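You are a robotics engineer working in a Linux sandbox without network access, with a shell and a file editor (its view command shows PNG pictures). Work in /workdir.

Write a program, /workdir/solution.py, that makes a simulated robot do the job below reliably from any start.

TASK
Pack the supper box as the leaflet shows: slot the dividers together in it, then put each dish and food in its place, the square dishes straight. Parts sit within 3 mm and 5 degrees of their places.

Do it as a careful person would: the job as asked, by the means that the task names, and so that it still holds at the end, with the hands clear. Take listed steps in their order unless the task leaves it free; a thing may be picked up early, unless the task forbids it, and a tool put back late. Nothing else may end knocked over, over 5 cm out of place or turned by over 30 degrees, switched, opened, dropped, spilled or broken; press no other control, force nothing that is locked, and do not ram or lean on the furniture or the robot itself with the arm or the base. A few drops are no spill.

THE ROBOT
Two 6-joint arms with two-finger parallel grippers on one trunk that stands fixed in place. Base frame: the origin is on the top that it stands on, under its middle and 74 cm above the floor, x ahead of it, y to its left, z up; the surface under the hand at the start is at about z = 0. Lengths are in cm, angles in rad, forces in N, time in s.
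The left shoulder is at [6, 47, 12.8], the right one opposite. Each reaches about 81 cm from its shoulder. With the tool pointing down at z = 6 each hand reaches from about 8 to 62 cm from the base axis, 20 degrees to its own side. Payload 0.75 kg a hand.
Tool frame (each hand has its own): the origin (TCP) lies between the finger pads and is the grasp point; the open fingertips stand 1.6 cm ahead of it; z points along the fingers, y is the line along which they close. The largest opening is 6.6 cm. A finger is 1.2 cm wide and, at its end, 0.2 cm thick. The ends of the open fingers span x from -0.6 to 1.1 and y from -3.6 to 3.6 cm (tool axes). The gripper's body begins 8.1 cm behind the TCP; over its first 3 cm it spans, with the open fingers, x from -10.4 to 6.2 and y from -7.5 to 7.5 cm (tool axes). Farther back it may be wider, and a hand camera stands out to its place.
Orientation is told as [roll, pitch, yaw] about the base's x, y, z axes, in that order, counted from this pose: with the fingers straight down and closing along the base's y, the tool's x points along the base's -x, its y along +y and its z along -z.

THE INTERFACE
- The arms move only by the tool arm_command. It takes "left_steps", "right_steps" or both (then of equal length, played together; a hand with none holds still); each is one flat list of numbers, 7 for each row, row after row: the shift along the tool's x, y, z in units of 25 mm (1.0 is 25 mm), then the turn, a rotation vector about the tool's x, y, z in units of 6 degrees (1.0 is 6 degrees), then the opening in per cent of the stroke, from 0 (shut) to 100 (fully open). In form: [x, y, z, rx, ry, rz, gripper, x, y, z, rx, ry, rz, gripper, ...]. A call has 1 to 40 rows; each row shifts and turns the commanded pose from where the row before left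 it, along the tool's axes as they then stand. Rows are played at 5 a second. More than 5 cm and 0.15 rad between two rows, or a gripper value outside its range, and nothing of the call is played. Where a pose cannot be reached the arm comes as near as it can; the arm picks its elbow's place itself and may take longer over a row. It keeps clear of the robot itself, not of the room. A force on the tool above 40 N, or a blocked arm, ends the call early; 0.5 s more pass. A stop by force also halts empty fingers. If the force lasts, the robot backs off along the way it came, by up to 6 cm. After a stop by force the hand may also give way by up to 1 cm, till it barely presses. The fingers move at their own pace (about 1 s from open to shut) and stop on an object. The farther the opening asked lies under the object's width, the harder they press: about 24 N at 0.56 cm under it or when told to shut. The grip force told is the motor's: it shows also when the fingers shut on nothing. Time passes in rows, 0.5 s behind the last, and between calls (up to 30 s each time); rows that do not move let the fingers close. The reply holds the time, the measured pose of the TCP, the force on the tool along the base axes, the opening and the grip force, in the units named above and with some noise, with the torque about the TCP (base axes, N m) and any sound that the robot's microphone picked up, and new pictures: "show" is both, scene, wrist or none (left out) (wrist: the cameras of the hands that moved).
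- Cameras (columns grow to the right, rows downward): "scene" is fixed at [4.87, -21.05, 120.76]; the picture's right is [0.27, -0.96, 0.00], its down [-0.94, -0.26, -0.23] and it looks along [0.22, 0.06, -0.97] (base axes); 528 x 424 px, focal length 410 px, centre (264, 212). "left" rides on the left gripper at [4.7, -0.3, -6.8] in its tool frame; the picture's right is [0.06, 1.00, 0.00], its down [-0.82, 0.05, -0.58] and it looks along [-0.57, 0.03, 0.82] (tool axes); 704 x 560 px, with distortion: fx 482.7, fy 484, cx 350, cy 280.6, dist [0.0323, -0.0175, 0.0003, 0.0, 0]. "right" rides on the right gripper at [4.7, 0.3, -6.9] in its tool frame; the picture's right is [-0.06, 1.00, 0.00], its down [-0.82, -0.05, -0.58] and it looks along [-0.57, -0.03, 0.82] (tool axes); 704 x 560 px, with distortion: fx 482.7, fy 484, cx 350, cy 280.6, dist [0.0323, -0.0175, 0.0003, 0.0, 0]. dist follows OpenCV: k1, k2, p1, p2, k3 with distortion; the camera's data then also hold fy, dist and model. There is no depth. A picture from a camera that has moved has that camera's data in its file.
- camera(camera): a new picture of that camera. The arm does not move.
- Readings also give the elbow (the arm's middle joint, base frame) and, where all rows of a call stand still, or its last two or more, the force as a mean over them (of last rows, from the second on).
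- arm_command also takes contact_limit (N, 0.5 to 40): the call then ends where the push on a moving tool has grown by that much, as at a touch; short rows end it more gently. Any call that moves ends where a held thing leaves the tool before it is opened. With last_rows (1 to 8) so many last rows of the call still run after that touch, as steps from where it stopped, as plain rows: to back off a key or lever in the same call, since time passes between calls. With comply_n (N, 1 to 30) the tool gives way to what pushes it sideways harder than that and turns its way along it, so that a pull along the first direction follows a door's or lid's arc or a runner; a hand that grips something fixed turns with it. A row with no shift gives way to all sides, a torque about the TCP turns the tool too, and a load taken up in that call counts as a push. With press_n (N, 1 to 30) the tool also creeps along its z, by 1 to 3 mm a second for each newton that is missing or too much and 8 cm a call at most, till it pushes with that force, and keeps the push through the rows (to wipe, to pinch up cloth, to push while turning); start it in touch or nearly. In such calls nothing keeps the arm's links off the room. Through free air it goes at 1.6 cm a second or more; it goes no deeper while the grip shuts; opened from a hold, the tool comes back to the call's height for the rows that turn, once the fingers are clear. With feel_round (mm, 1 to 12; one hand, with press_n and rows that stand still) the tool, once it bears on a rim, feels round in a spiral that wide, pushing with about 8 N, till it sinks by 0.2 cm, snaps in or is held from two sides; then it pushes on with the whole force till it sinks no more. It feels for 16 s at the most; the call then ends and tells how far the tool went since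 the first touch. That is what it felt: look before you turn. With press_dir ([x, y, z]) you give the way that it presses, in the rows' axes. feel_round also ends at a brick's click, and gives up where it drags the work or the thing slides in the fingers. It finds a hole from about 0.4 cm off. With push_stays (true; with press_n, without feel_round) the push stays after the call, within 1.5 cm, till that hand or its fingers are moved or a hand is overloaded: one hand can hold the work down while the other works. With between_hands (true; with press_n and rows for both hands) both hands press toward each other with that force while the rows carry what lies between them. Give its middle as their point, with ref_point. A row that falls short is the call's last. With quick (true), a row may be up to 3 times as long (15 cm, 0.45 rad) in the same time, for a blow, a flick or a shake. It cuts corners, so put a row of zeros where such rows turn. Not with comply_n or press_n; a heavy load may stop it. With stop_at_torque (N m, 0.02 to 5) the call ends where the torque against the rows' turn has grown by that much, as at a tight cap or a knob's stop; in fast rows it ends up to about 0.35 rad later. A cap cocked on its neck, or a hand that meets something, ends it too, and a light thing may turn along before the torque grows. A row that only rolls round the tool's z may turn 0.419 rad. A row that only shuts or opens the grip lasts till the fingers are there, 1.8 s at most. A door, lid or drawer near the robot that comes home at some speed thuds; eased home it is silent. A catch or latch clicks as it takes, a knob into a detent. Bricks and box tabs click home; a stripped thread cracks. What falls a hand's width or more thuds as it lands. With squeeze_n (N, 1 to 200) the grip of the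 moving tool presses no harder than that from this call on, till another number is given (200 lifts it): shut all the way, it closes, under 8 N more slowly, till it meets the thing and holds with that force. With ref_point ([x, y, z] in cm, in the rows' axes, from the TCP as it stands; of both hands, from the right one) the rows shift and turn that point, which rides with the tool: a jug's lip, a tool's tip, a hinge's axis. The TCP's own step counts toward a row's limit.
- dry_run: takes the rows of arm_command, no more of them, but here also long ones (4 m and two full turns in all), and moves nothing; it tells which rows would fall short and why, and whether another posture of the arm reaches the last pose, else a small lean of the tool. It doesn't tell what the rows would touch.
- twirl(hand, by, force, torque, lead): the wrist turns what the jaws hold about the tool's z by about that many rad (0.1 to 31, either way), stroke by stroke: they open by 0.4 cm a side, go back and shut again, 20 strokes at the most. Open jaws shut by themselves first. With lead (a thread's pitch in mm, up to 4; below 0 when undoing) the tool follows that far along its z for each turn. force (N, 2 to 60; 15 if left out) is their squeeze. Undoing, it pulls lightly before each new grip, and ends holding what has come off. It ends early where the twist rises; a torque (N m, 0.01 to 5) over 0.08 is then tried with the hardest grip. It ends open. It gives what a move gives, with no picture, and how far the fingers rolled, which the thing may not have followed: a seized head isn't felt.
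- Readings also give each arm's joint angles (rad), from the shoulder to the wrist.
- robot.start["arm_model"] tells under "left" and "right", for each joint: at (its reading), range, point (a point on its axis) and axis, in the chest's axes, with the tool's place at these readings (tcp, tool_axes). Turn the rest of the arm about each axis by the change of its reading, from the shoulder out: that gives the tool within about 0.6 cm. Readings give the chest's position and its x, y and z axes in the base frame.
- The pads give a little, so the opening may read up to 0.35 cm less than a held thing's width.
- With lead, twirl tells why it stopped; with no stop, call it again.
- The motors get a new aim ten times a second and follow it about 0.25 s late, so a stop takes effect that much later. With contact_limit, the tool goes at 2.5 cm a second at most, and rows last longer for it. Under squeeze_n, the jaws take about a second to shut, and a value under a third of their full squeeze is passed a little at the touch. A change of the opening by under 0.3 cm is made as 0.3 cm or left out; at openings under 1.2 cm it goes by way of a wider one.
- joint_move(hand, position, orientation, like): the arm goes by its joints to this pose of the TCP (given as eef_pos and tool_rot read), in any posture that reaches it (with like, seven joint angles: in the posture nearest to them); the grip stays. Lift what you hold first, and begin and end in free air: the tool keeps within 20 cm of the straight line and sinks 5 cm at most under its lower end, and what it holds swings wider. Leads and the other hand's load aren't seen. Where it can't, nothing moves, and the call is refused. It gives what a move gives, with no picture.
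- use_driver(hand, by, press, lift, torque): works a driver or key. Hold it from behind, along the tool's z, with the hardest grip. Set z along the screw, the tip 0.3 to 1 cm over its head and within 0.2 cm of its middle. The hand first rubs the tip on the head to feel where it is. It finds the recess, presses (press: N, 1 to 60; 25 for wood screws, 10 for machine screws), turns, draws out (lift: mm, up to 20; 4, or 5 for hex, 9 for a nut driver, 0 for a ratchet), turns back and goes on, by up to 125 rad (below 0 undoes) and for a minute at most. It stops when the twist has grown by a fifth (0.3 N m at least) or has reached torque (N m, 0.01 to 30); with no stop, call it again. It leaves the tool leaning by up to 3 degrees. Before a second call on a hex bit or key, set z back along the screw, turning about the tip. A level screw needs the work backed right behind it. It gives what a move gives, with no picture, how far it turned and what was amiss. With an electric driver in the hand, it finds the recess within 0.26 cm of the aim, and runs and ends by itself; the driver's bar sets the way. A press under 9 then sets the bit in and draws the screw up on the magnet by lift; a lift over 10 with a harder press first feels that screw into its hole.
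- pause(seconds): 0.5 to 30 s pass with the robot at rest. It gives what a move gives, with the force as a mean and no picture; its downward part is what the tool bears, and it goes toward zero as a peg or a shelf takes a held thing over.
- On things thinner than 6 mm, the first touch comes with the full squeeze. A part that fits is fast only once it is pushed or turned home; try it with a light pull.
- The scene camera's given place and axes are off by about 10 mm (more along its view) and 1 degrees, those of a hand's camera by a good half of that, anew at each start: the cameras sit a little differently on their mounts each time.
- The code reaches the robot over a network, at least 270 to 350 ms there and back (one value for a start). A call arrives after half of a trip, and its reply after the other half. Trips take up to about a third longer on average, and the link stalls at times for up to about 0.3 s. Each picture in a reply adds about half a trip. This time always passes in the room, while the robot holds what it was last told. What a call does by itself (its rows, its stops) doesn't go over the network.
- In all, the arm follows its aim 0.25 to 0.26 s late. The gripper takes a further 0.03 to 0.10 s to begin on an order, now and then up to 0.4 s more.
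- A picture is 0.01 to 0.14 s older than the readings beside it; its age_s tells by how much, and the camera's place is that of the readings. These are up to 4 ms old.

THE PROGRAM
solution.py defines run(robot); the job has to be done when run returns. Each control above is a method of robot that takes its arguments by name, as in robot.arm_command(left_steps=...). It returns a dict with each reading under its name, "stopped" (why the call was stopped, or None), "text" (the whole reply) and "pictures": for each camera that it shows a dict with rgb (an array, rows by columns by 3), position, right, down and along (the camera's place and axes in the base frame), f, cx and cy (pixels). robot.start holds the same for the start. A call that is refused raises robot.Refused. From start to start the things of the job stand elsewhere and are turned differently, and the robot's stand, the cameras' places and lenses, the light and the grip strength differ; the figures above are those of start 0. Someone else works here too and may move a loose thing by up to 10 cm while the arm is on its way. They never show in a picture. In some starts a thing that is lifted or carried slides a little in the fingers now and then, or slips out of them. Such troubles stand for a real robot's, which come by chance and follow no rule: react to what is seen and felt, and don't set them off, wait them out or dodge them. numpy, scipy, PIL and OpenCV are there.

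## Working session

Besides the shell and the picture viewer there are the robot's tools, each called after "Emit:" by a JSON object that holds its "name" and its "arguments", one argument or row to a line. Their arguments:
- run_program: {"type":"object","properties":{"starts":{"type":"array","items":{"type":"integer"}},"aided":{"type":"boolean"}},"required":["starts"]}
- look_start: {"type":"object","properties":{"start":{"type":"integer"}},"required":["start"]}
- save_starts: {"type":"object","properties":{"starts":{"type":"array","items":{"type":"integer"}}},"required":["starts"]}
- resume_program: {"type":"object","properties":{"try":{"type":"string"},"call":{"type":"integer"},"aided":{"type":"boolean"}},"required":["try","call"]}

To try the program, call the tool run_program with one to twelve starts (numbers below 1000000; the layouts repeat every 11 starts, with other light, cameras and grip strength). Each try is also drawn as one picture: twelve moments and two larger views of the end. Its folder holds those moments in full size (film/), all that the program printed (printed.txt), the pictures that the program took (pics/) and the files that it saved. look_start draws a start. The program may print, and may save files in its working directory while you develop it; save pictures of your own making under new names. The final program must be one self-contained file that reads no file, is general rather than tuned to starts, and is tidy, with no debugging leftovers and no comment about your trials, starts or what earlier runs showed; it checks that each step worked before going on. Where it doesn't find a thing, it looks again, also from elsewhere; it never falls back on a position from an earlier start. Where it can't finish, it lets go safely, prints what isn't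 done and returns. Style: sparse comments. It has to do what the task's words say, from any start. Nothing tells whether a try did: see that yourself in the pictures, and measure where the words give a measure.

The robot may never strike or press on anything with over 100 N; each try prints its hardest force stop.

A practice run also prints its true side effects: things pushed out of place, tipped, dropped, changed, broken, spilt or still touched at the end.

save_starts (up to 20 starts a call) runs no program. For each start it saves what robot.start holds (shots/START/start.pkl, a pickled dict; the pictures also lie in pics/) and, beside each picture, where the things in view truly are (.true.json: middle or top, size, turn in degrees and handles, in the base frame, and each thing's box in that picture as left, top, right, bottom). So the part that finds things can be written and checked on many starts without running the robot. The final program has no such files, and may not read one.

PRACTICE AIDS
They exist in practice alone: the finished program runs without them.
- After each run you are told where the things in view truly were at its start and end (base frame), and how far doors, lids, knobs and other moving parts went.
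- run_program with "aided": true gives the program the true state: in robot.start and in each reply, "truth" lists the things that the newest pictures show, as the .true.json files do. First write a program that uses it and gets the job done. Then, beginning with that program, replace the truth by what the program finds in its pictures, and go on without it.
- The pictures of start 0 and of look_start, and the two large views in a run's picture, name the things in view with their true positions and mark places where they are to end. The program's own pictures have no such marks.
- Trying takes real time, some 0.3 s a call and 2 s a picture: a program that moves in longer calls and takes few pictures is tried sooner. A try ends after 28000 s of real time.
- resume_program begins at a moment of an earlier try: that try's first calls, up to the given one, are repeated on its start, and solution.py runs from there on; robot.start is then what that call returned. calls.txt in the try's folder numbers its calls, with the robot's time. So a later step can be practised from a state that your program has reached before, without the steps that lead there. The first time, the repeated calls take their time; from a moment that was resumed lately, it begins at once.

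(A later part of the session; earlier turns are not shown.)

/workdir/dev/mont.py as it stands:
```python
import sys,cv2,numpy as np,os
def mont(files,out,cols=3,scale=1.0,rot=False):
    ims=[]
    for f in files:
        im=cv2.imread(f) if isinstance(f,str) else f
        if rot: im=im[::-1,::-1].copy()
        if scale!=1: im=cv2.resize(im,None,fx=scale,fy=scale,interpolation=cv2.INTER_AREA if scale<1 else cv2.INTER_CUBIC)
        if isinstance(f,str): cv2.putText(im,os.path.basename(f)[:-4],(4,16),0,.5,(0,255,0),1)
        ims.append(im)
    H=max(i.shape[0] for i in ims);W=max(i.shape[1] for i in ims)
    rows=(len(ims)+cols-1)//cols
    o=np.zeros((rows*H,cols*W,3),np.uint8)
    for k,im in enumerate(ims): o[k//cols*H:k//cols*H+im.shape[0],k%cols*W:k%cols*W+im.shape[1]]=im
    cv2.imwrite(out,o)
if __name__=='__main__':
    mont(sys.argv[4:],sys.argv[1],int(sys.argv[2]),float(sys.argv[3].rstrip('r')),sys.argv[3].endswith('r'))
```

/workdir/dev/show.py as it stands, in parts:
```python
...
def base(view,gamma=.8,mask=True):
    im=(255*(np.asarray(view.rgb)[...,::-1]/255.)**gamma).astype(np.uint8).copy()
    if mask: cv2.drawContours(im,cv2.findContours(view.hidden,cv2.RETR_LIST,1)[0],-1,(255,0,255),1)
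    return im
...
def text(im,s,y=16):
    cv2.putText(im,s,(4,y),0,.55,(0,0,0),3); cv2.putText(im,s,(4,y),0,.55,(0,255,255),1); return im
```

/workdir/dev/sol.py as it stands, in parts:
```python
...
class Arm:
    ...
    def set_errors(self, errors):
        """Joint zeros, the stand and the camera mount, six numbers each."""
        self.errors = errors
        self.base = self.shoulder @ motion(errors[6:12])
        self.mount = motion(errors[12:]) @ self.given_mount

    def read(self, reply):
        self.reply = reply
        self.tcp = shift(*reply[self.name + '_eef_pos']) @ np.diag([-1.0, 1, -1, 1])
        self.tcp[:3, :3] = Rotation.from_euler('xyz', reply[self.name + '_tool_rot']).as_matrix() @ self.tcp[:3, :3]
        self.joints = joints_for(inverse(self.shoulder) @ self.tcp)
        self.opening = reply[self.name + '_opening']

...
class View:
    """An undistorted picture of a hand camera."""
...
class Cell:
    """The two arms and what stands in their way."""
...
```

```bash
cd /workdir; cat > dev/data.py <<'E'
import sys; sys.path.insert(0,'/workdir/dev')
import sol; from sol import *
import pickle,glob,show,time
from mont import mont
np.set_printoptions(precision=2,suppress=True,linewidth=200)
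def cell(st):
    class R: start=pickle.load(open(f'/workdir/shots/{st}/start.pkl','rb'))
    return Cell(R)
def load(st):
    D=pickle.load(open(sorted(glob.glob(f'/workdir/runs/*_start{st}/views.pkl'))[-1],'rb')); c=cell(st); c.box=D['box']; V=[]
    for a,e in zip(c.arms,D['errors']): a.set_errors(e)
    for n,h,q,op,rgb,hid in D['views']:
        v=View.__new__(View); v.arm=c.arms[h=='right']; v.joints=q; v.opening=op; v.lens=v.arm.lens; v.rgb=rgb; v.hidden=np.unpackbits(hid).reshape(rgb.shape[:2]); v.name=n; V.append(v)
    B=[t for t in D['things'] if 'box' in t['name']][0]; d=c.box[:2,3]-B['centre'][:2]
    for t in D['things']: t['p']=np.array(t['centre'])+[*d,0]
    return c,V,D['things']
E
cat > /tmp/a.py <<'E'
exec(open('/workdir/dev/data.py').read())
c,V,T=load(3)
mont([show.base(v,1) for v in V[:10]+V[-20:][::4]],'/workdir/w/a.png',5,.5)
mont([show.text(show.base(v,1),v.name) for v in V if v.name!='cal'],'/workdir/w/b.png',5,.5)
E
python /tmp/a.py
```

```text
(no output)
```

View /workdir/w/a.png

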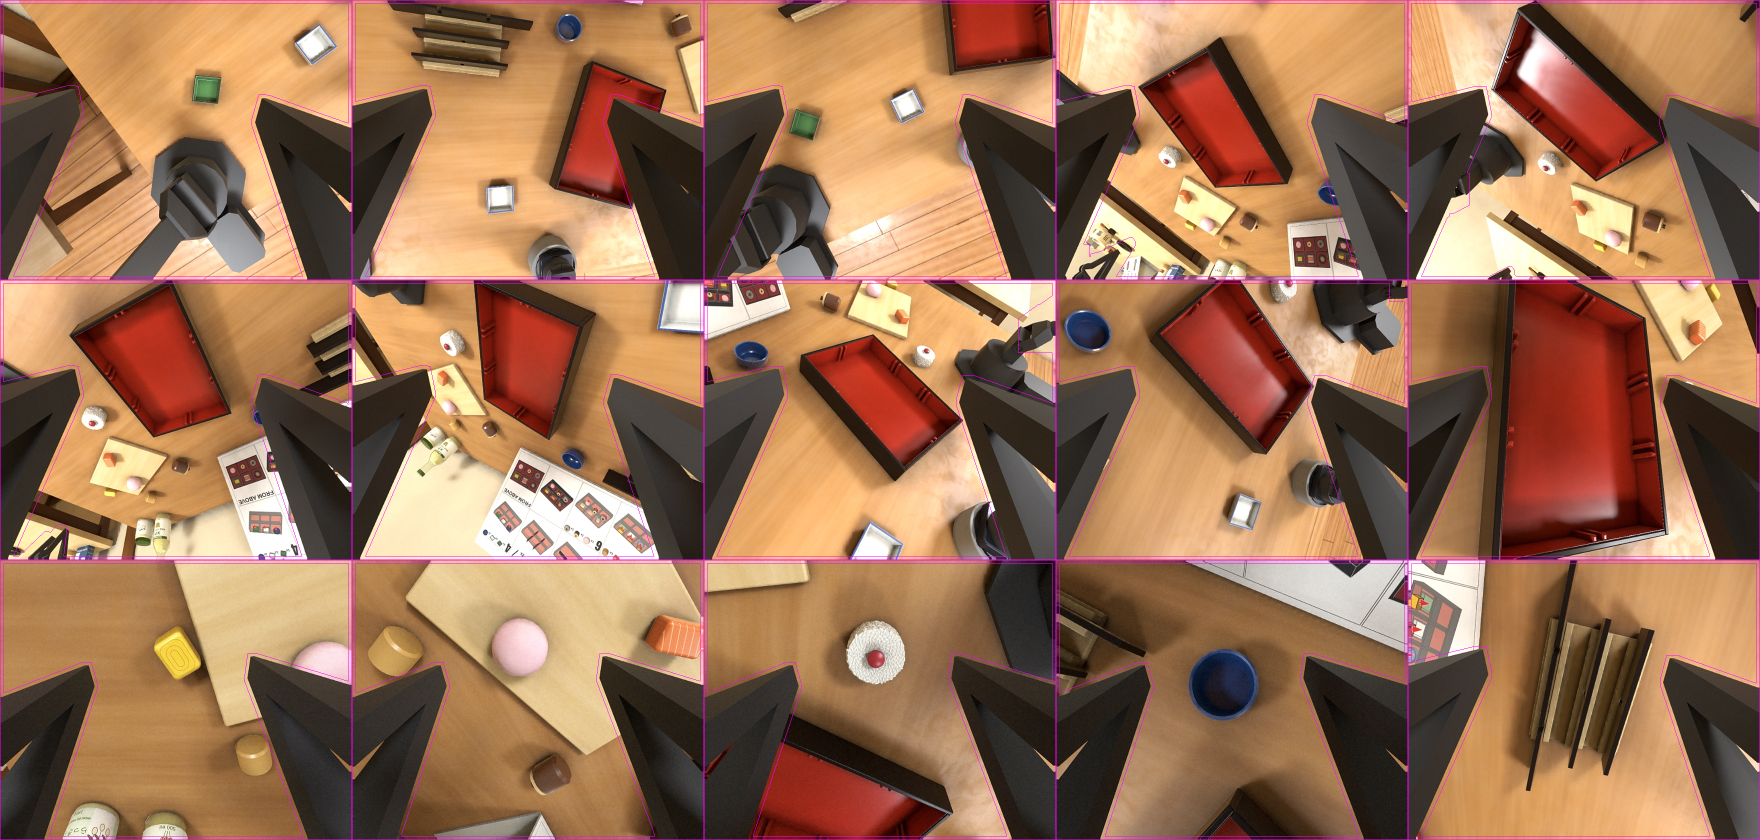

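View /workdir/w/b.png

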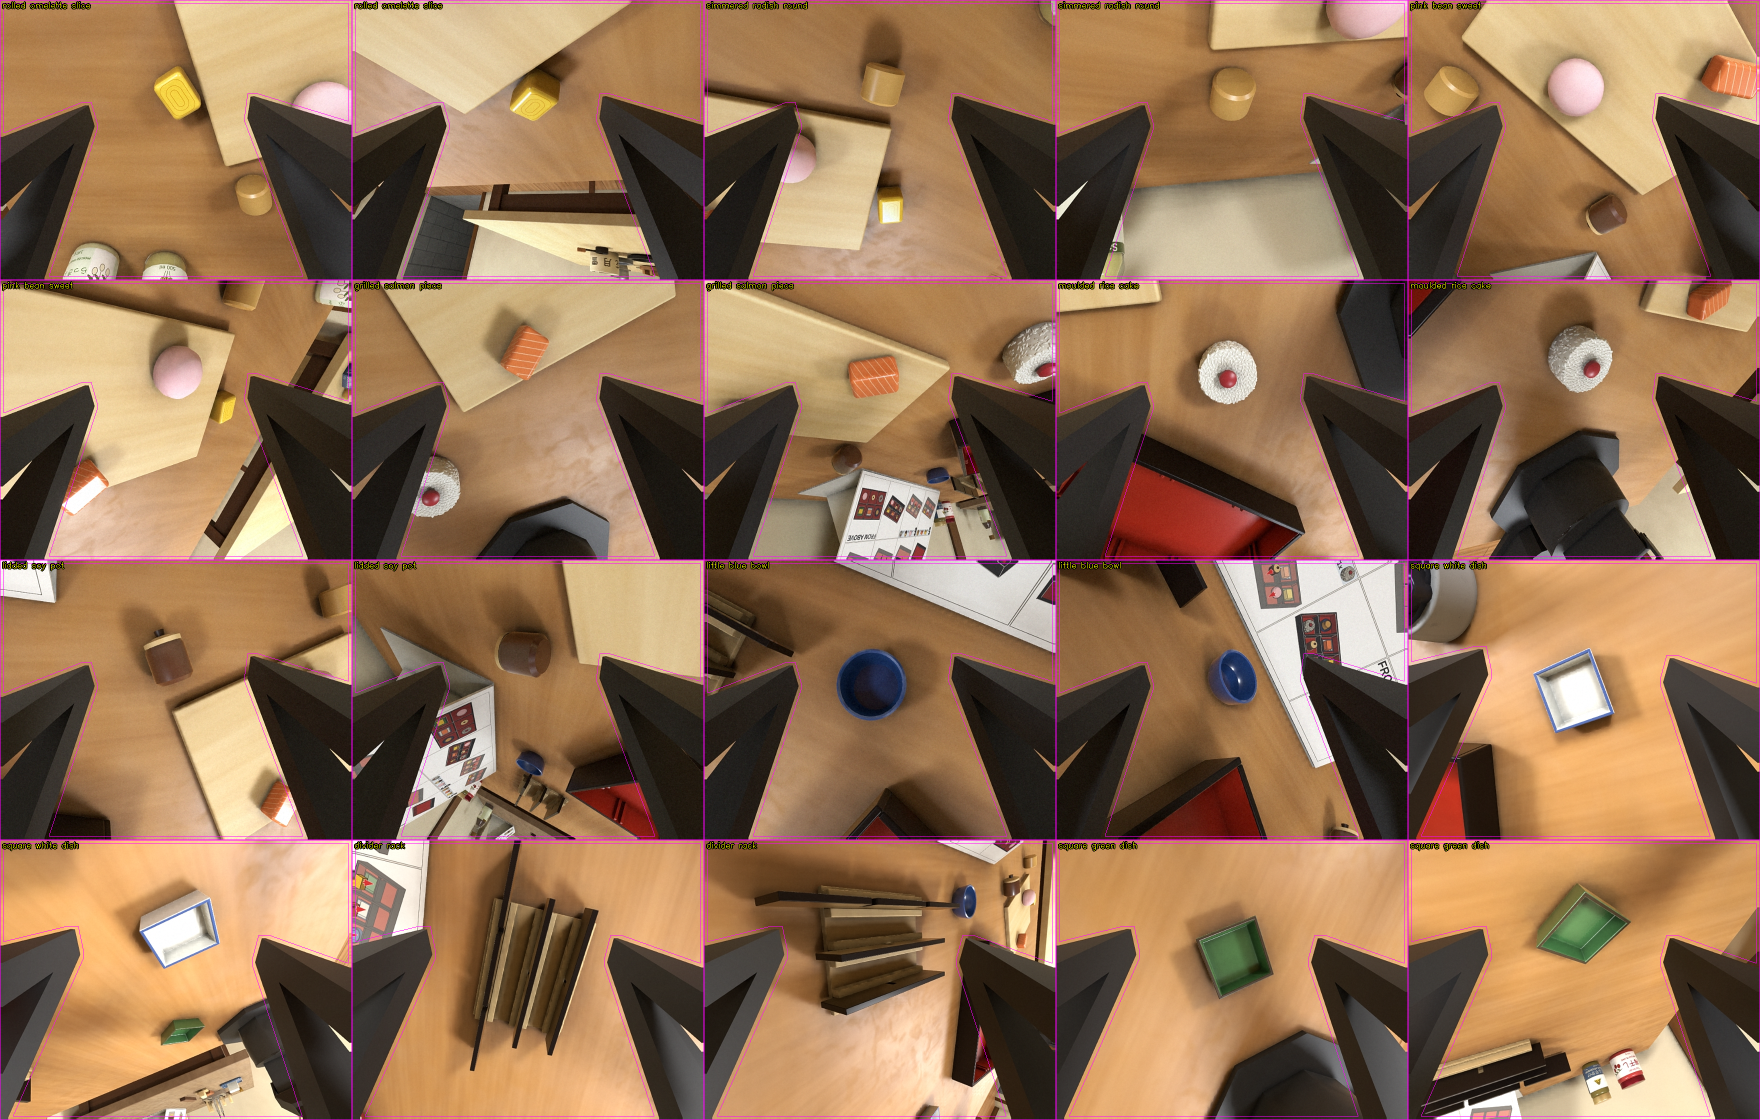

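Emit:
{"name": "run_program", "arguments": {
  "starts": [1,2,4,5,6,7,8,9,10],
  "aided": true
}}

```text
start 1: the program ran to its end; ended at 234 s after 98 calls; force stops 0; side effects: none; picture: runs/013_start1/film.png
truly, at the start (base frame, cm): lacquer supper box middle [41.9, 1.3, 2.2], turned 91.0 degrees; long divider middle [49.5, 31.8, 2.4], turned -110.0 degrees; short divider middle [41.0, 34.9, 2.4], turned -110.0 degrees; short divider middle [45.3, 33.3, 2.4], turned -110.0 degrees; little blue bowl middle [24.4, 20.2, 1.3], turned 7.0 degrees; square white dish middle [11.6, 18.5, 0.9], turned 17.0 degrees; square green dish middle [19.0, 37.7, 0.9], turned -124.0 degrees; simmered radish round middle [41.7, -46.1, 1.6], turned 33.0 degrees; grilled salmon piece middle [26.3, -26.1, 1.2], turned 135.0 degrees; rolled omelette slice middle [49.4, -29.5, 1.2], turned -7.0 degrees; moulded rice cake middle [25.2, -42.6, 1.9], turned -141.0 degrees; lidded soy pot middle [33.3, -21.4, 3.7], turned 54.0 degrees; pink bean sweet middle [24.8, -34.1, 1.6], turned 8.0 degrees; divider rack middle [45.3, 33.3, 0.8], turned -110.0 degrees; leaflet middle [67.0, 5.3, 13.3], turned -91.0 degrees; food board middle [37.4, -31.0, 0.6], turned -90.0 degrees
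truly, at the end (base frame, cm): lacquer supper box middle [41.9, 1.3, 2.2], turned 91.0 degrees; long divider middle [49.5, 31.8, 2.4], turned -110.0 degrees; short divider middle [41.0, 34.9, 2.4], turned -110.0 degrees; short divider middle [45.3, 33.3, 2.4], turned -110.0 degrees; little blue bowl middle [24.4, 20.2, 1.3], turned 7.0 degrees; square white dish middle [11.6, 18.5, 0.9], turned 17.0 degrees; square green dish middle [19.0, 37.7, 0.9], turned -124.0 degrees; simmered radish round middle [41.7, -46.1, 1.6], turned 33.0 degrees; grilled salmon piece middle [26.3, -26.1, 1.2], turned 135.0 degrees; rolled omelette slice middle [49.4, -29.5, 1.2], turned -7.0 degrees; moulded rice cake middle [25.2, -42.6, 1.9], turned -141.0 degrees; pink bean sweet middle [24.8, -34.1, 1.6], turned 8.0 degrees; food board middle [37.4, -31.0, 0.6], turned -90.0 degrees; divider rack middle [45.3, 33.3, 0.8], turned -110.0 degrees
box [42.54  1.46] 90.9 20 56 0.6

start 2: the program ran to its end; ended at 252 s after 98 calls; force stops 0; side effects: none; picture: runs/013_start2/film.png
truly, at the start (base frame, cm): lacquer supper box middle [26.3, -14.7, 2.2], turned 177.0 degrees; long divider middle [47.5, 14.8, 2.4], turned -109.0 degrees; short divider middle [39.0, 17.7, 2.4], turned -109.0 degrees; short divider middle [43.3, 16.3, 2.4], turned -109.0 degrees; little blue bowl middle [12.6, 27.1, 1.3], turned -144.0 degrees; square white dish middle [28.1, 7.2, 0.9], turned 108.0 degrees; square green dish middle [12.4, 6.3, 0.9], turned 88.0 degrees; simmered radish round middle [20.9, -49.3, 1.6], turned -160.0 degrees; grilled salmon piece middle [49.4, -37.3, 1.2], turned 175.0 degrees; rolled omelette slice middle [45.2, -27.6, 1.2], turned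 -174.0 degrees; moulded rice cake middle [44.9, -55.5, 1.9], turned -159.0 degrees; lidded soy pot middle [25.8, -60.6, 1.9], turned 0.0 degrees; pink bean sweet middle [15.8, -36.0, 1.6], turned -152.0 degrees; food board middle [33.2, -44.8, 0.6], turned -91.0 degrees; pickled plums jar middle [68.9, 44.0, 4.3], turned -78.0 degrees; rice seasoning jar middle [67.7, 35.0, 4.8], turned -96.0 degrees
truly, at the end (base frame, cm): lacquer supper box middle [26.3, -14.7, 2.2], turned 177.0 degrees; long divider middle [47.5, 14.8, 2.4], turned -109.0 degrees; short divider middle [39.0, 17.7, 2.4], turned -109.0 degrees; short divider middle [43.3, 16.3, 2.4], turned -109.0 degrees; little blue bowl middle [12.6, 27.1, 1.3], turned -144.0 degrees; square white dish middle [28.1, 7.2, 0.9], turned 108.0 degrees; square green dish middle [12.4, 6.3, 0.9], turned 88.0 degrees; simmered radish round middle [20.9, -49.3, 1.6], turned -160.0 degrees; grilled salmon piece middle [49.4, -37.3, 1.2], turned 175.0 degrees; rolled omelette slice middle [45.2, -27.6, 1.2], turned -174.0 degrees; moulded rice cake middle [44.9, -55.5, 1.9], turned -159.0 degrees; lidded soy pot middle [25.8, -60.6, 1.9], turned 0.0 degrees; pink bean sweet middle [15.8, -36.0, 1.6], turned -152.0 degrees; food board middle [33.2, -44.8, 0.6], turned -91.0 degrees; divider rack middle [43.3, 16.3, 0.8], turned -109.0 degrees
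box [ 26.63 -14.2 ] 177.0 20 56 0.7

start 4: the program ran to its end; ended at 232 s after 99 calls; force stops 0; side effects: none; picture: runs/013_start4/film.png
truly, at the start (base frame, cm): lacquer supper box middle [27.0, -10.3, 2.2], turned 160.0 degrees; long divider middle [47.2, 20.6, 2.4], turned -92.0 degrees; short divider middle [38.2, 21.0, 2.4], turned -92.0 degrees; short divider middle [42.7, 20.8, 2.4], turned -92.0 degrees; little blue bowl middle [25.8, 11.0, 1.3], turned 110.0 degrees; square white dish middle [31.2, 27.2, 0.9], turned 177.0 degrees; square green dish middle [14.3, 31.2, 0.9], turned 169.0 degrees; simmered radish round middle [16.0, -37.5, 1.6], turned -15.0 degrees; grilled salmon piece middle [36.8, -41.4, 2.4], turned -146.0 degrees; rolled omelette slice middle [35.3, -58.1, 1.2], turned -173.0 degrees; moulded rice cake middle [42.7, -50.0, 2.6], turned -168.0 degrees; lidded soy pot middle [44.9, -36.1, 2.5], turned 77.0 degrees; pink bean sweet middle [18.4, -29.4, 1.6], turned 50.0 degrees; food board middle [32.4, -41.0, 0.6], turned -90.0 degrees; divider rack middle [42.7, 20.8, 0.8], turned -92.0 degrees; leaflet middle [60.7, -11.7, 13.3], turned -86.0 degrees
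truly, at the end (base frame, cm): lacquer supper box middle [27.0, -10.3, 2.2], turned 160.0 degrees; long divider middle [47.2, 20.6, 2.4], turned -92.0 degrees; short divider middle [38.2, 21.0, 2.4], turned -92.0 degrees; short divider middle [42.7, 20.8, 2.4], turned -92.0 degrees; little blue bowl middle [25.8, 11.0, 1.3], turned 110.0 degrees; square white dish middle [31.2, 27.2, 0.9], turned 177.0 degrees; square green dish middle [14.3, 31.2, 0.9], turned 169.0 degrees; simmered radish round middle [16.0, -37.5, 1.6], turned -15.0 degrees; grilled salmon piece middle [36.8, -41.4, 2.4], turned -146.0 degrees; rolled omelette slice middle [35.3, -58.1, 1.2], turned -173.0 degrees; moulded rice cake middle [42.7, -50.0, 2.6], turned -168.0 degrees; lidded soy pot middle [44.9, -36.1, 2.5], turned 77.0 degrees; pink bean sweet middle [18.4, -29.4, 1.6], turned 50.0 degrees; food board middle [32.4, -41.0, 0.6], turned -90.0 degrees; divider rack middle [42.7, 20.8, 0.8], turned -92.0 degrees; rice vinegar bottle middle [68.9, -60.0, 10.0], turned -99.0 degrees
box [ 26.65 -10.14] 159.8 20 57 1.9

start 5: the program ran to its end; ended at 252 s after 97 calls; force stops 0; side effects: none; picture: runs/013_start5/film.png
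truly, at the start (base frame, cm): lacquer supper box middle [30.0, -14.3, 2.2], turned -84.0 degrees; long divider middle [37.5, 15.8, 2.4], turned -107.0 degrees; short divider middle [28.9, 18.4, 2.4], turned -107.0 degrees; short divider middle [33.2, 17.1, 2.4], turned -107.0 degrees; little blue bowl middle [8.8, 6.1, 1.3], turned -67.0 degrees; square white dish middle [55.8, 8.6, 0.9], turned 78.0 degrees; square green dish middle [16.2, 19.7, 0.9], turned 14.0 degrees; simmered radish round middle [29.7, -62.3, 1.6], turned -46.0 degrees; grilled salmon piece middle [46.3, -20.6, 1.2], turned -51.0 degrees; rolled omelette slice middle [18.2, -33.1, 1.2], turned 30.0 degrees; moulded rice cake middle [45.9, -27.7, 1.9], turned 77.0 degrees; lidded soy pot middle [45.3, -36.4, 2.5], turned 134.0 degrees; pink bean sweet middle [18.7, -41.4, 1.6], turned -163.0 degrees; food board middle [32.4, -46.0, 0.6], turned -90.0 degrees; pickled plums jar middle [68.9, 44.0, 4.3], turned -78.0 degrees; rice seasoning jar middle [67.7, 35.0, 4.8], turned -96.0 degrees
truly, at the end (base frame, cm): lacquer supper box middle [30.0, -14.3, 2.2], turned -84.0 degrees; long divider middle [37.5, 15.8, 2.4], turned -107.0 degrees; short divider middle [28.9, 18.4, 2.4], turned -107.0 degrees; short divider middle [33.2, 17.1, 2.4], turned -107.0 degrees; little blue bowl middle [8.8, 6.1, 1.3], turned -67.0 degrees; square white dish middle [55.8, 8.6, 0.9], turned 78.0 degrees; square green dish middle [16.2, 19.7, 0.9], turned 14.0 degrees; simmered radish round middle [29.7, -62.3, 1.6], turned -46.0 degrees; grilled salmon piece middle [46.3, -20.6, 1.2], turned -51.0 degrees; rolled omelette slice middle [18.2, -33.1, 1.2], turned 30.0 degrees; moulded rice cake middle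 [45.9, -27.7, 1.9], turned 77.0 degrees; lidded soy pot middle [45.3, -36.4, 2.5], turned 134.0 degrees; pink bean sweet middle [18.7, -41.4, 1.6], turned -163.0 degrees; food board middle [32.4, -46.0, 0.6], turned -90.0 degrees; divider rack middle [33.2, 17.1, 0.8], turned -107.0 degrees
box [ 30.03 -14.17] 96.3 20 55 0.3

start 6: the program ran to its end; ended at 241 s after 97 calls; force stops 0; side effects: none; picture: runs/013_start6/film.png
truly, at the start (base frame, cm): lacquer supper box middle [35.4, -6.4, 2.2], turned -82.0 degrees; long divider middle [52.1, 21.4, 2.4], turned -80.0 degrees; short divider middle [43.3, 19.8, 2.4], turned -80.0 degrees; short divider middle [47.7, 20.6, 2.4], turned -80.0 degrees; little blue bowl middle [44.4, 36.0, 1.3], turned 21.0 degrees; square white dish middle [19.6, 14.8, 0.9], turned -82.0 degrees; square green dish middle [19.6, 33.4, 0.9], turned 29.0 degrees; simmered radish round middle [40.1, -56.7, 1.6], turned 143.0 degrees; grilled salmon piece middle [55.6, -14.4, 1.2], turned -62.0 degrees; rolled omelette slice middle [42.9, -30.6, 2.4], turned 16.0 degrees; moulded rice cake middle [21.5, -28.3, 1.9], turned 13.0 degrees; lidded soy pot middle [24.8, -51.3, 2.5], turned 36.0 degrees; pink bean sweet middle [50.0, -28.9, 1.6], turned 44.0 degrees; divider rack middle [47.7, 20.6, 0.8], turned -80.0 degrees; food board middle [37.4, -41.0, 0.6], turned -90.0 degrees; leaflet middle [70.2, -14.3, 13.3], turned -89.0 degrees
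truly, at the end (base frame, cm): lacquer supper box middle [35.4, -6.4, 2.2], turned -82.0 degrees; long divider middle [52.1, 21.4, 2.4], turned -80.0 degrees; short divider middle [43.3, 19.8, 2.4], turned -80.0 degrees; short divider middle [47.7, 20.6, 2.4], turned -80.0 degrees; little blue bowl middle [44.4, 36.0, 1.3], turned 21.0 degrees; square white dish middle [19.6, 14.8, 0.9], turned -82.0 degrees; square green dish middle [19.6, 33.4, 0.9], turned 29.0 degrees; simmered radish round middle [40.1, -56.7, 1.6], turned 143.0 degrees; grilled salmon piece middle [55.6, -14.4, 1.2], turned -62.0 degrees; rolled omelette slice middle [42.9, -30.6, 2.4], turned 16.0 degrees; moulded rice cake middle [21.5, -28.3, 1.9], turned 13.0 degrees; pink bean sweet middle [50.0, -28.9, 1.6], turned 44.0 degrees; food board middle [37.4, -41.0, 0.6], turned -90.0 degrees; divider rack middle [47.7, 20.6, 0.8], turned -80.0 degrees; rice seasoning jar middle [72.7, 40.0, 4.8], turned -96.0 degrees; pickled plums jar middle [73.9, 49.0, 4.3], turned -78.0 degrees
box [34.92 -6.3 ] 97.8 20 55 0.5

start 7: the program ran to its end; ended at 239 s after 97 calls; force stops 0; side effects: none; picture: runs/013_start7/film.png
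truly, at the start (base frame, cm): lacquer supper box middle [27.9, -10.2, 2.2], turned 74.0 degrees; long divider middle [50.3, 25.3, 2.4], turned -87.0 degrees; short divider middle [41.3, 24.8, 2.4], turned -87.0 degrees; short divider middle [45.8, 25.0, 2.4], turned -87.0 degrees; little blue bowl middle [50.1, -12.8, 1.3], turned -24.0 degrees; square white dish middle [67.9, 17.5, 0.9], turned 19.0 degrees; square green dish middle [14.1, 22.5, 0.9], turned 81.0 degrees; simmered radish round middle [26.1, -32.9, 1.6], turned -70.0 degrees; grilled salmon piece middle [54.5, -28.5, 1.2], turned 172.0 degrees; rolled omelette slice middle [33.8, -52.1, 2.4], turned 4.0 degrees; moulded rice cake middle [25.0, -51.9, 1.9], turned 127.0 degrees; lidded soy pot middle [51.4, -45.7, 2.5], turned -42.0 degrees; pink bean sweet middle [49.1, -36.5, 1.6], turned 12.0 degrees; food board middle [37.4, -41.0, 0.6], turned -90.0 degrees; divider rack middle [45.8, 25.0, 0.8], turned -87.0 degrees; leaflet middle [68.1, -11.1, 13.3], turned -89.0 degrees
truly, at the end (base frame, cm): lacquer supper box middle [27.9, -10.2, 2.2], turned 74.0 degrees; long divider middle [50.3, 25.3, 2.4], turned -87.0 degrees; short divider middle [41.3, 24.8, 2.4], turned -87.0 degrees; short divider middle [45.8, 25.0, 2.4], turned -87.0 degrees; little blue bowl middle [50.1, -12.8, 1.3], turned -24.0 degrees; square white dish middle [67.9, 17.5, 0.9], turned 19.0 degrees; square green dish middle [14.1, 22.5, 0.9], turned 81.0 degrees; simmered radish round middle [26.1, -32.9, 1.6], turned -70.0 degrees; grilled salmon piece middle [54.5, -28.5, 1.2], turned 172.0 degrees; rolled omelette slice middle [33.8, -52.1, 2.4], turned 4.0 degrees; moulded rice cake middle [25.0, -51.9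, 1.9], turned 127.0 degrees; lidded soy pot middle [51.4, -45.7, 2.5], turned -42.0 degrees; pink bean sweet middle [49.1, -36.5, 1.6], turned 12.0 degrees; rice seasoning jar middle [72.7, 40.0, 4.8], turned -96.0 degrees; pickled plums jar middle [73.9, 49.0, 4.3], turned -78.0 degrees; divider rack middle [45.8, 25.0, 0.8], turned -87.0 degrees
box [ 27.52 -10.05] 74.5 20 55 1.0

start 8: the program ran to its end; ended at 230 s after 105 calls; force stops 0; side effects: none; picture: runs/013_start8/film.png
truly, at the start (base frame, cm): lacquer supper box middle [23.1, 7.2, 2.2], turned -7.0 degrees; long divider middle [51.1, 29.6, 2.4], turned -89.0 degrees; short divider middle [42.2, 29.5, 2.4], turned -89.0 degrees; short divider middle [46.7, 29.5, 2.4], turned -89.0 degrees; little blue bowl middle [30.1, 25.1, 1.3], turned 2.0 degrees; square white dish middle [15.8, 30.5, 0.9], turned -146.0 degrees; square green dish middle [23.6, 40.2, 0.9], turned -71.0 degrees; simmered radish round middle [45.3, -29.5, 1.6], turned 108.0 degrees; grilled salmon piece middle [49.0, -6.1, 1.2], turned -166.0 degrees; rolled omelette slice middle [20.4, -15.7, 1.2], turned -51.0 degrees; moulded rice cake middle [39.8, -17.9, 3.1], turned 25.0 degrees; lidded soy pot middle [38.7, -28.6, 3.7], turned 100.0 degrees; food board middle [32.4, -26.0, 0.6], turned -90.0 degrees; divider rack middle [46.7, 29.5, 0.8], turned -89.0 degrees; leaflet middle [66.0, 7.0, 13.3], turned -90.0 degrees
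truly, at the end (base frame, cm): lacquer supper box middle [23.1, 7.2, 2.2], turned -7.0 degrees; long divider middle [51.1, 29.6, 2.4], turned -89.0 degrees; short divider middle [42.2, 29.5, 2.4], turned -89.0 degrees; short divider middle [46.7, 29.5, 2.4], turned -89.0 degrees; little blue bowl middle [30.1, 25.1, 1.3], turned 2.0 degrees; square white dish middle [15.8, 30.5, 0.9], turned -146.0 degrees; square green dish middle [23.6, 40.2, 0.9], turned -71.0 degrees; simmered radish round middle [45.3, -29.5, 1.6], turned 108.0 degrees; grilled salmon piece middle [49.0, -6.1, 1.2], turned -166.0 degrees; rolled omelette slice middle [20.4, -15.7, 1.2], turned -51.0 degrees; moulded rice cake middle [39.8, -17.9, 3.1], turned 25.0 degrees; lidded soy pot middle [38.7, -28.6, 3.7], turned 100.0 degrees; food board middle [32.4, -26.0, 0.6], turned -90.0 degrees; rice vinegar bottle middle [68.9, -45.0, 10.0], turned -99.0 degrees; pickled shallots jar middle [67.7, -55.0, 4.5], turned -86.0 degrees
box [23.08  7.32] 173.7 10 56 0.4

start 9: the program ran to its end; ended at 236 s after 97 calls; force stops 0; side effects: none; picture: runs/013_start9/film.png
truly, at the start (base frame, cm): lacquer supper box middle [38.1, 1.9, 2.2], turned -177.0 degrees; long divider middle [53.2, 34.9, 2.4], turned -86.0 degrees; short divider middle [44.3, 34.4, 2.4], turned -86.0 degrees; short divider middle [48.7, 34.6, 2.4], turned -86.0 degrees; little blue bowl middle [28.6, 18.2, 1.3], turned -42.0 degrees; square white dish middle [22.9, 30.3, 0.9], turned -29.0 degrees; square green dish middle [25.0, 46.6, 0.9], turned -127.0 degrees; simmered radish round middle [23.9, -37.1, 1.6], turned -108.0 degrees; grilled salmon piece middle [49.9, -16.1, 1.2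], turned -88.0 degrees; rolled omelette slice middle [33.9, -19.6, 2.1], turned 43.0 degrees; moulded rice cake middle [42.9, -25.1, 3.1], turned 123.0 degrees; lidded soy pot middle [52.4, -29.3, 2.5], turned -108.0 degrees; pink bean sweet middle [31.3, -45.0, 2.8], turned -31.0 degrees; divider rack middle [48.7, 34.6, 0.8], turned -86.0 degrees; food board middle [37.4, -33.1, 0.6], turned -91.0 degrees; leaflet middle [68.2, 0.2, 13.3], turned -94.0 degrees
truly, at the end (base frame, cm): lacquer supper box middle [38.1, 1.9, 2.2], turned -177.0 degrees; long divider middle [53.2, 34.9, 2.4], turned -86.0 degrees; short divider middle [44.3, 34.4, 2.4], turned -86.0 degrees; short divider middle [48.7, 34.6, 2.4], turned -86.0 degrees; little blue bowl middle [28.6, 18.2, 1.3], turned -42.0 degrees; square white dish middle [22.9, 30.3, 0.9], turned -29.0 degrees; square green dish middle [25.0, 46.6, 0.9], turned -127.0 degrees; simmered radish round middle [23.9, -37.1, 1.6], turned -108.0 degrees; grilled salmon piece middle [49.9, -16.1, 1.2], turned -88.0 degrees; rolled omelette slice middle [33.9, -19.6, 2.1], turned 43.0 degrees; moulded rice cake middle [42.9, -25.1, 3.1], turned 123.0 degrees; lidded soy pot middle [52.4, -29.3, 2.5], turned -108.0 degrees; pink bean sweet middle [31.3, -45.0, 2.8], turned -31.0 degrees; food board middle [37.4, -33.1, 0.6], turned -91.0 degrees; divider rack middle [48.7, 34.6, 0.8], turned -86.0 degrees
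box [38.05  2.43] 3.6 20 55 0.4

start 10: the program ran to its end; ended at 245 s after 98 calls; force stops 0; side effects: none; picture: runs/013_start10/film.png
truly, at the start (base frame, cm): lacquer supper box middle [31.5, -14.6, 2.2], turned -32.0 degrees; long divider middle [43.3, 16.6, 2.4], turned -105.0 degrees; short divider middle [34.6, 18.9, 2.4], turned -105.0 degrees; short divider middle [38.9, 17.8, 2.4], turned -105.0 degrees; little blue bowl middle [20.8, 6.9, 1.3], turned 92.0 degrees; square white dish middle [14.1, 25.8, 0.9], turned 133.0 degrees; square green dish middle [61.6, 13.2, 0.9], turned 110.0 degrees; simmered radish round middle [53.8, -39.3, 1.6], turned 3.0 degrees; grilled salmon piece middle [53.1, -19.1, 1.2], turned 175.0 degrees; rolled omelette slice middle [24.3, -34.1, 1.2], turned 177.0 degrees; moulded rice cake middle [29.8, -49.8, 3.1], turned -72.0 degrees; lidded soy pot middle [37.6, -45.6, 3.7], turned -126.0 degrees; pink bean sweet middle [23.8, -41.0, 1.6], turned -24.0 degrees; divider rack middle [38.9, 17.8, 0.8], turned -105.0 degrees; food board middle [38.0, -47.0, 0.6], turned -90.0 degrees; leaflet middle [67.9, -17.6, 13.3], turned -87.0 degrees
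truly, at the end (base frame, cm): lacquer supper box middle [31.5, -14.6, 2.2], turned -32.0 degrees; long divider middle [43.3, 16.6, 2.4], turned -105.0 degrees; short divider middle [34.6, 18.9, 2.4], turned -105.0 degrees; short divider middle [38.9, 17.8, 2.4], turned -105.0 degrees; little blue bowl middle [20.8, 6.9, 1.3], turned 92.0 degrees; square white dish middle [14.1, 25.8, 0.9], turned 133.0 degrees; square green dish middle [61.6, 13.2, 0.9], turned 110.0 degrees; simmered radish round middle [53.8, -39.3, 1.6], turned 3.0 degrees; grilled salmon piece middle [53.1, -19.1, 1.2], turned 175.0 degrees; rolled omelette slice middle [24.3, -34.1, 1.2], turned 177.0 degrees; moulded rice cake middle [29.8, -49.8, 3.1], turned -72.0 degrees; lidded soy pot middle [37.6, -45.6, 3.7], turned -126.0 degrees; pink bean sweet middle [23.8, -41.0, 1.6], turned -24.0 degrees; food board middle [38.0, -47.0, 0.6], turned -90.0 degrees; divider rack middle [38.9, 17.8, 0.8], turned -105.0 degrees
box [ 31.79 -14.67] 147.7 20 56 0.5
```

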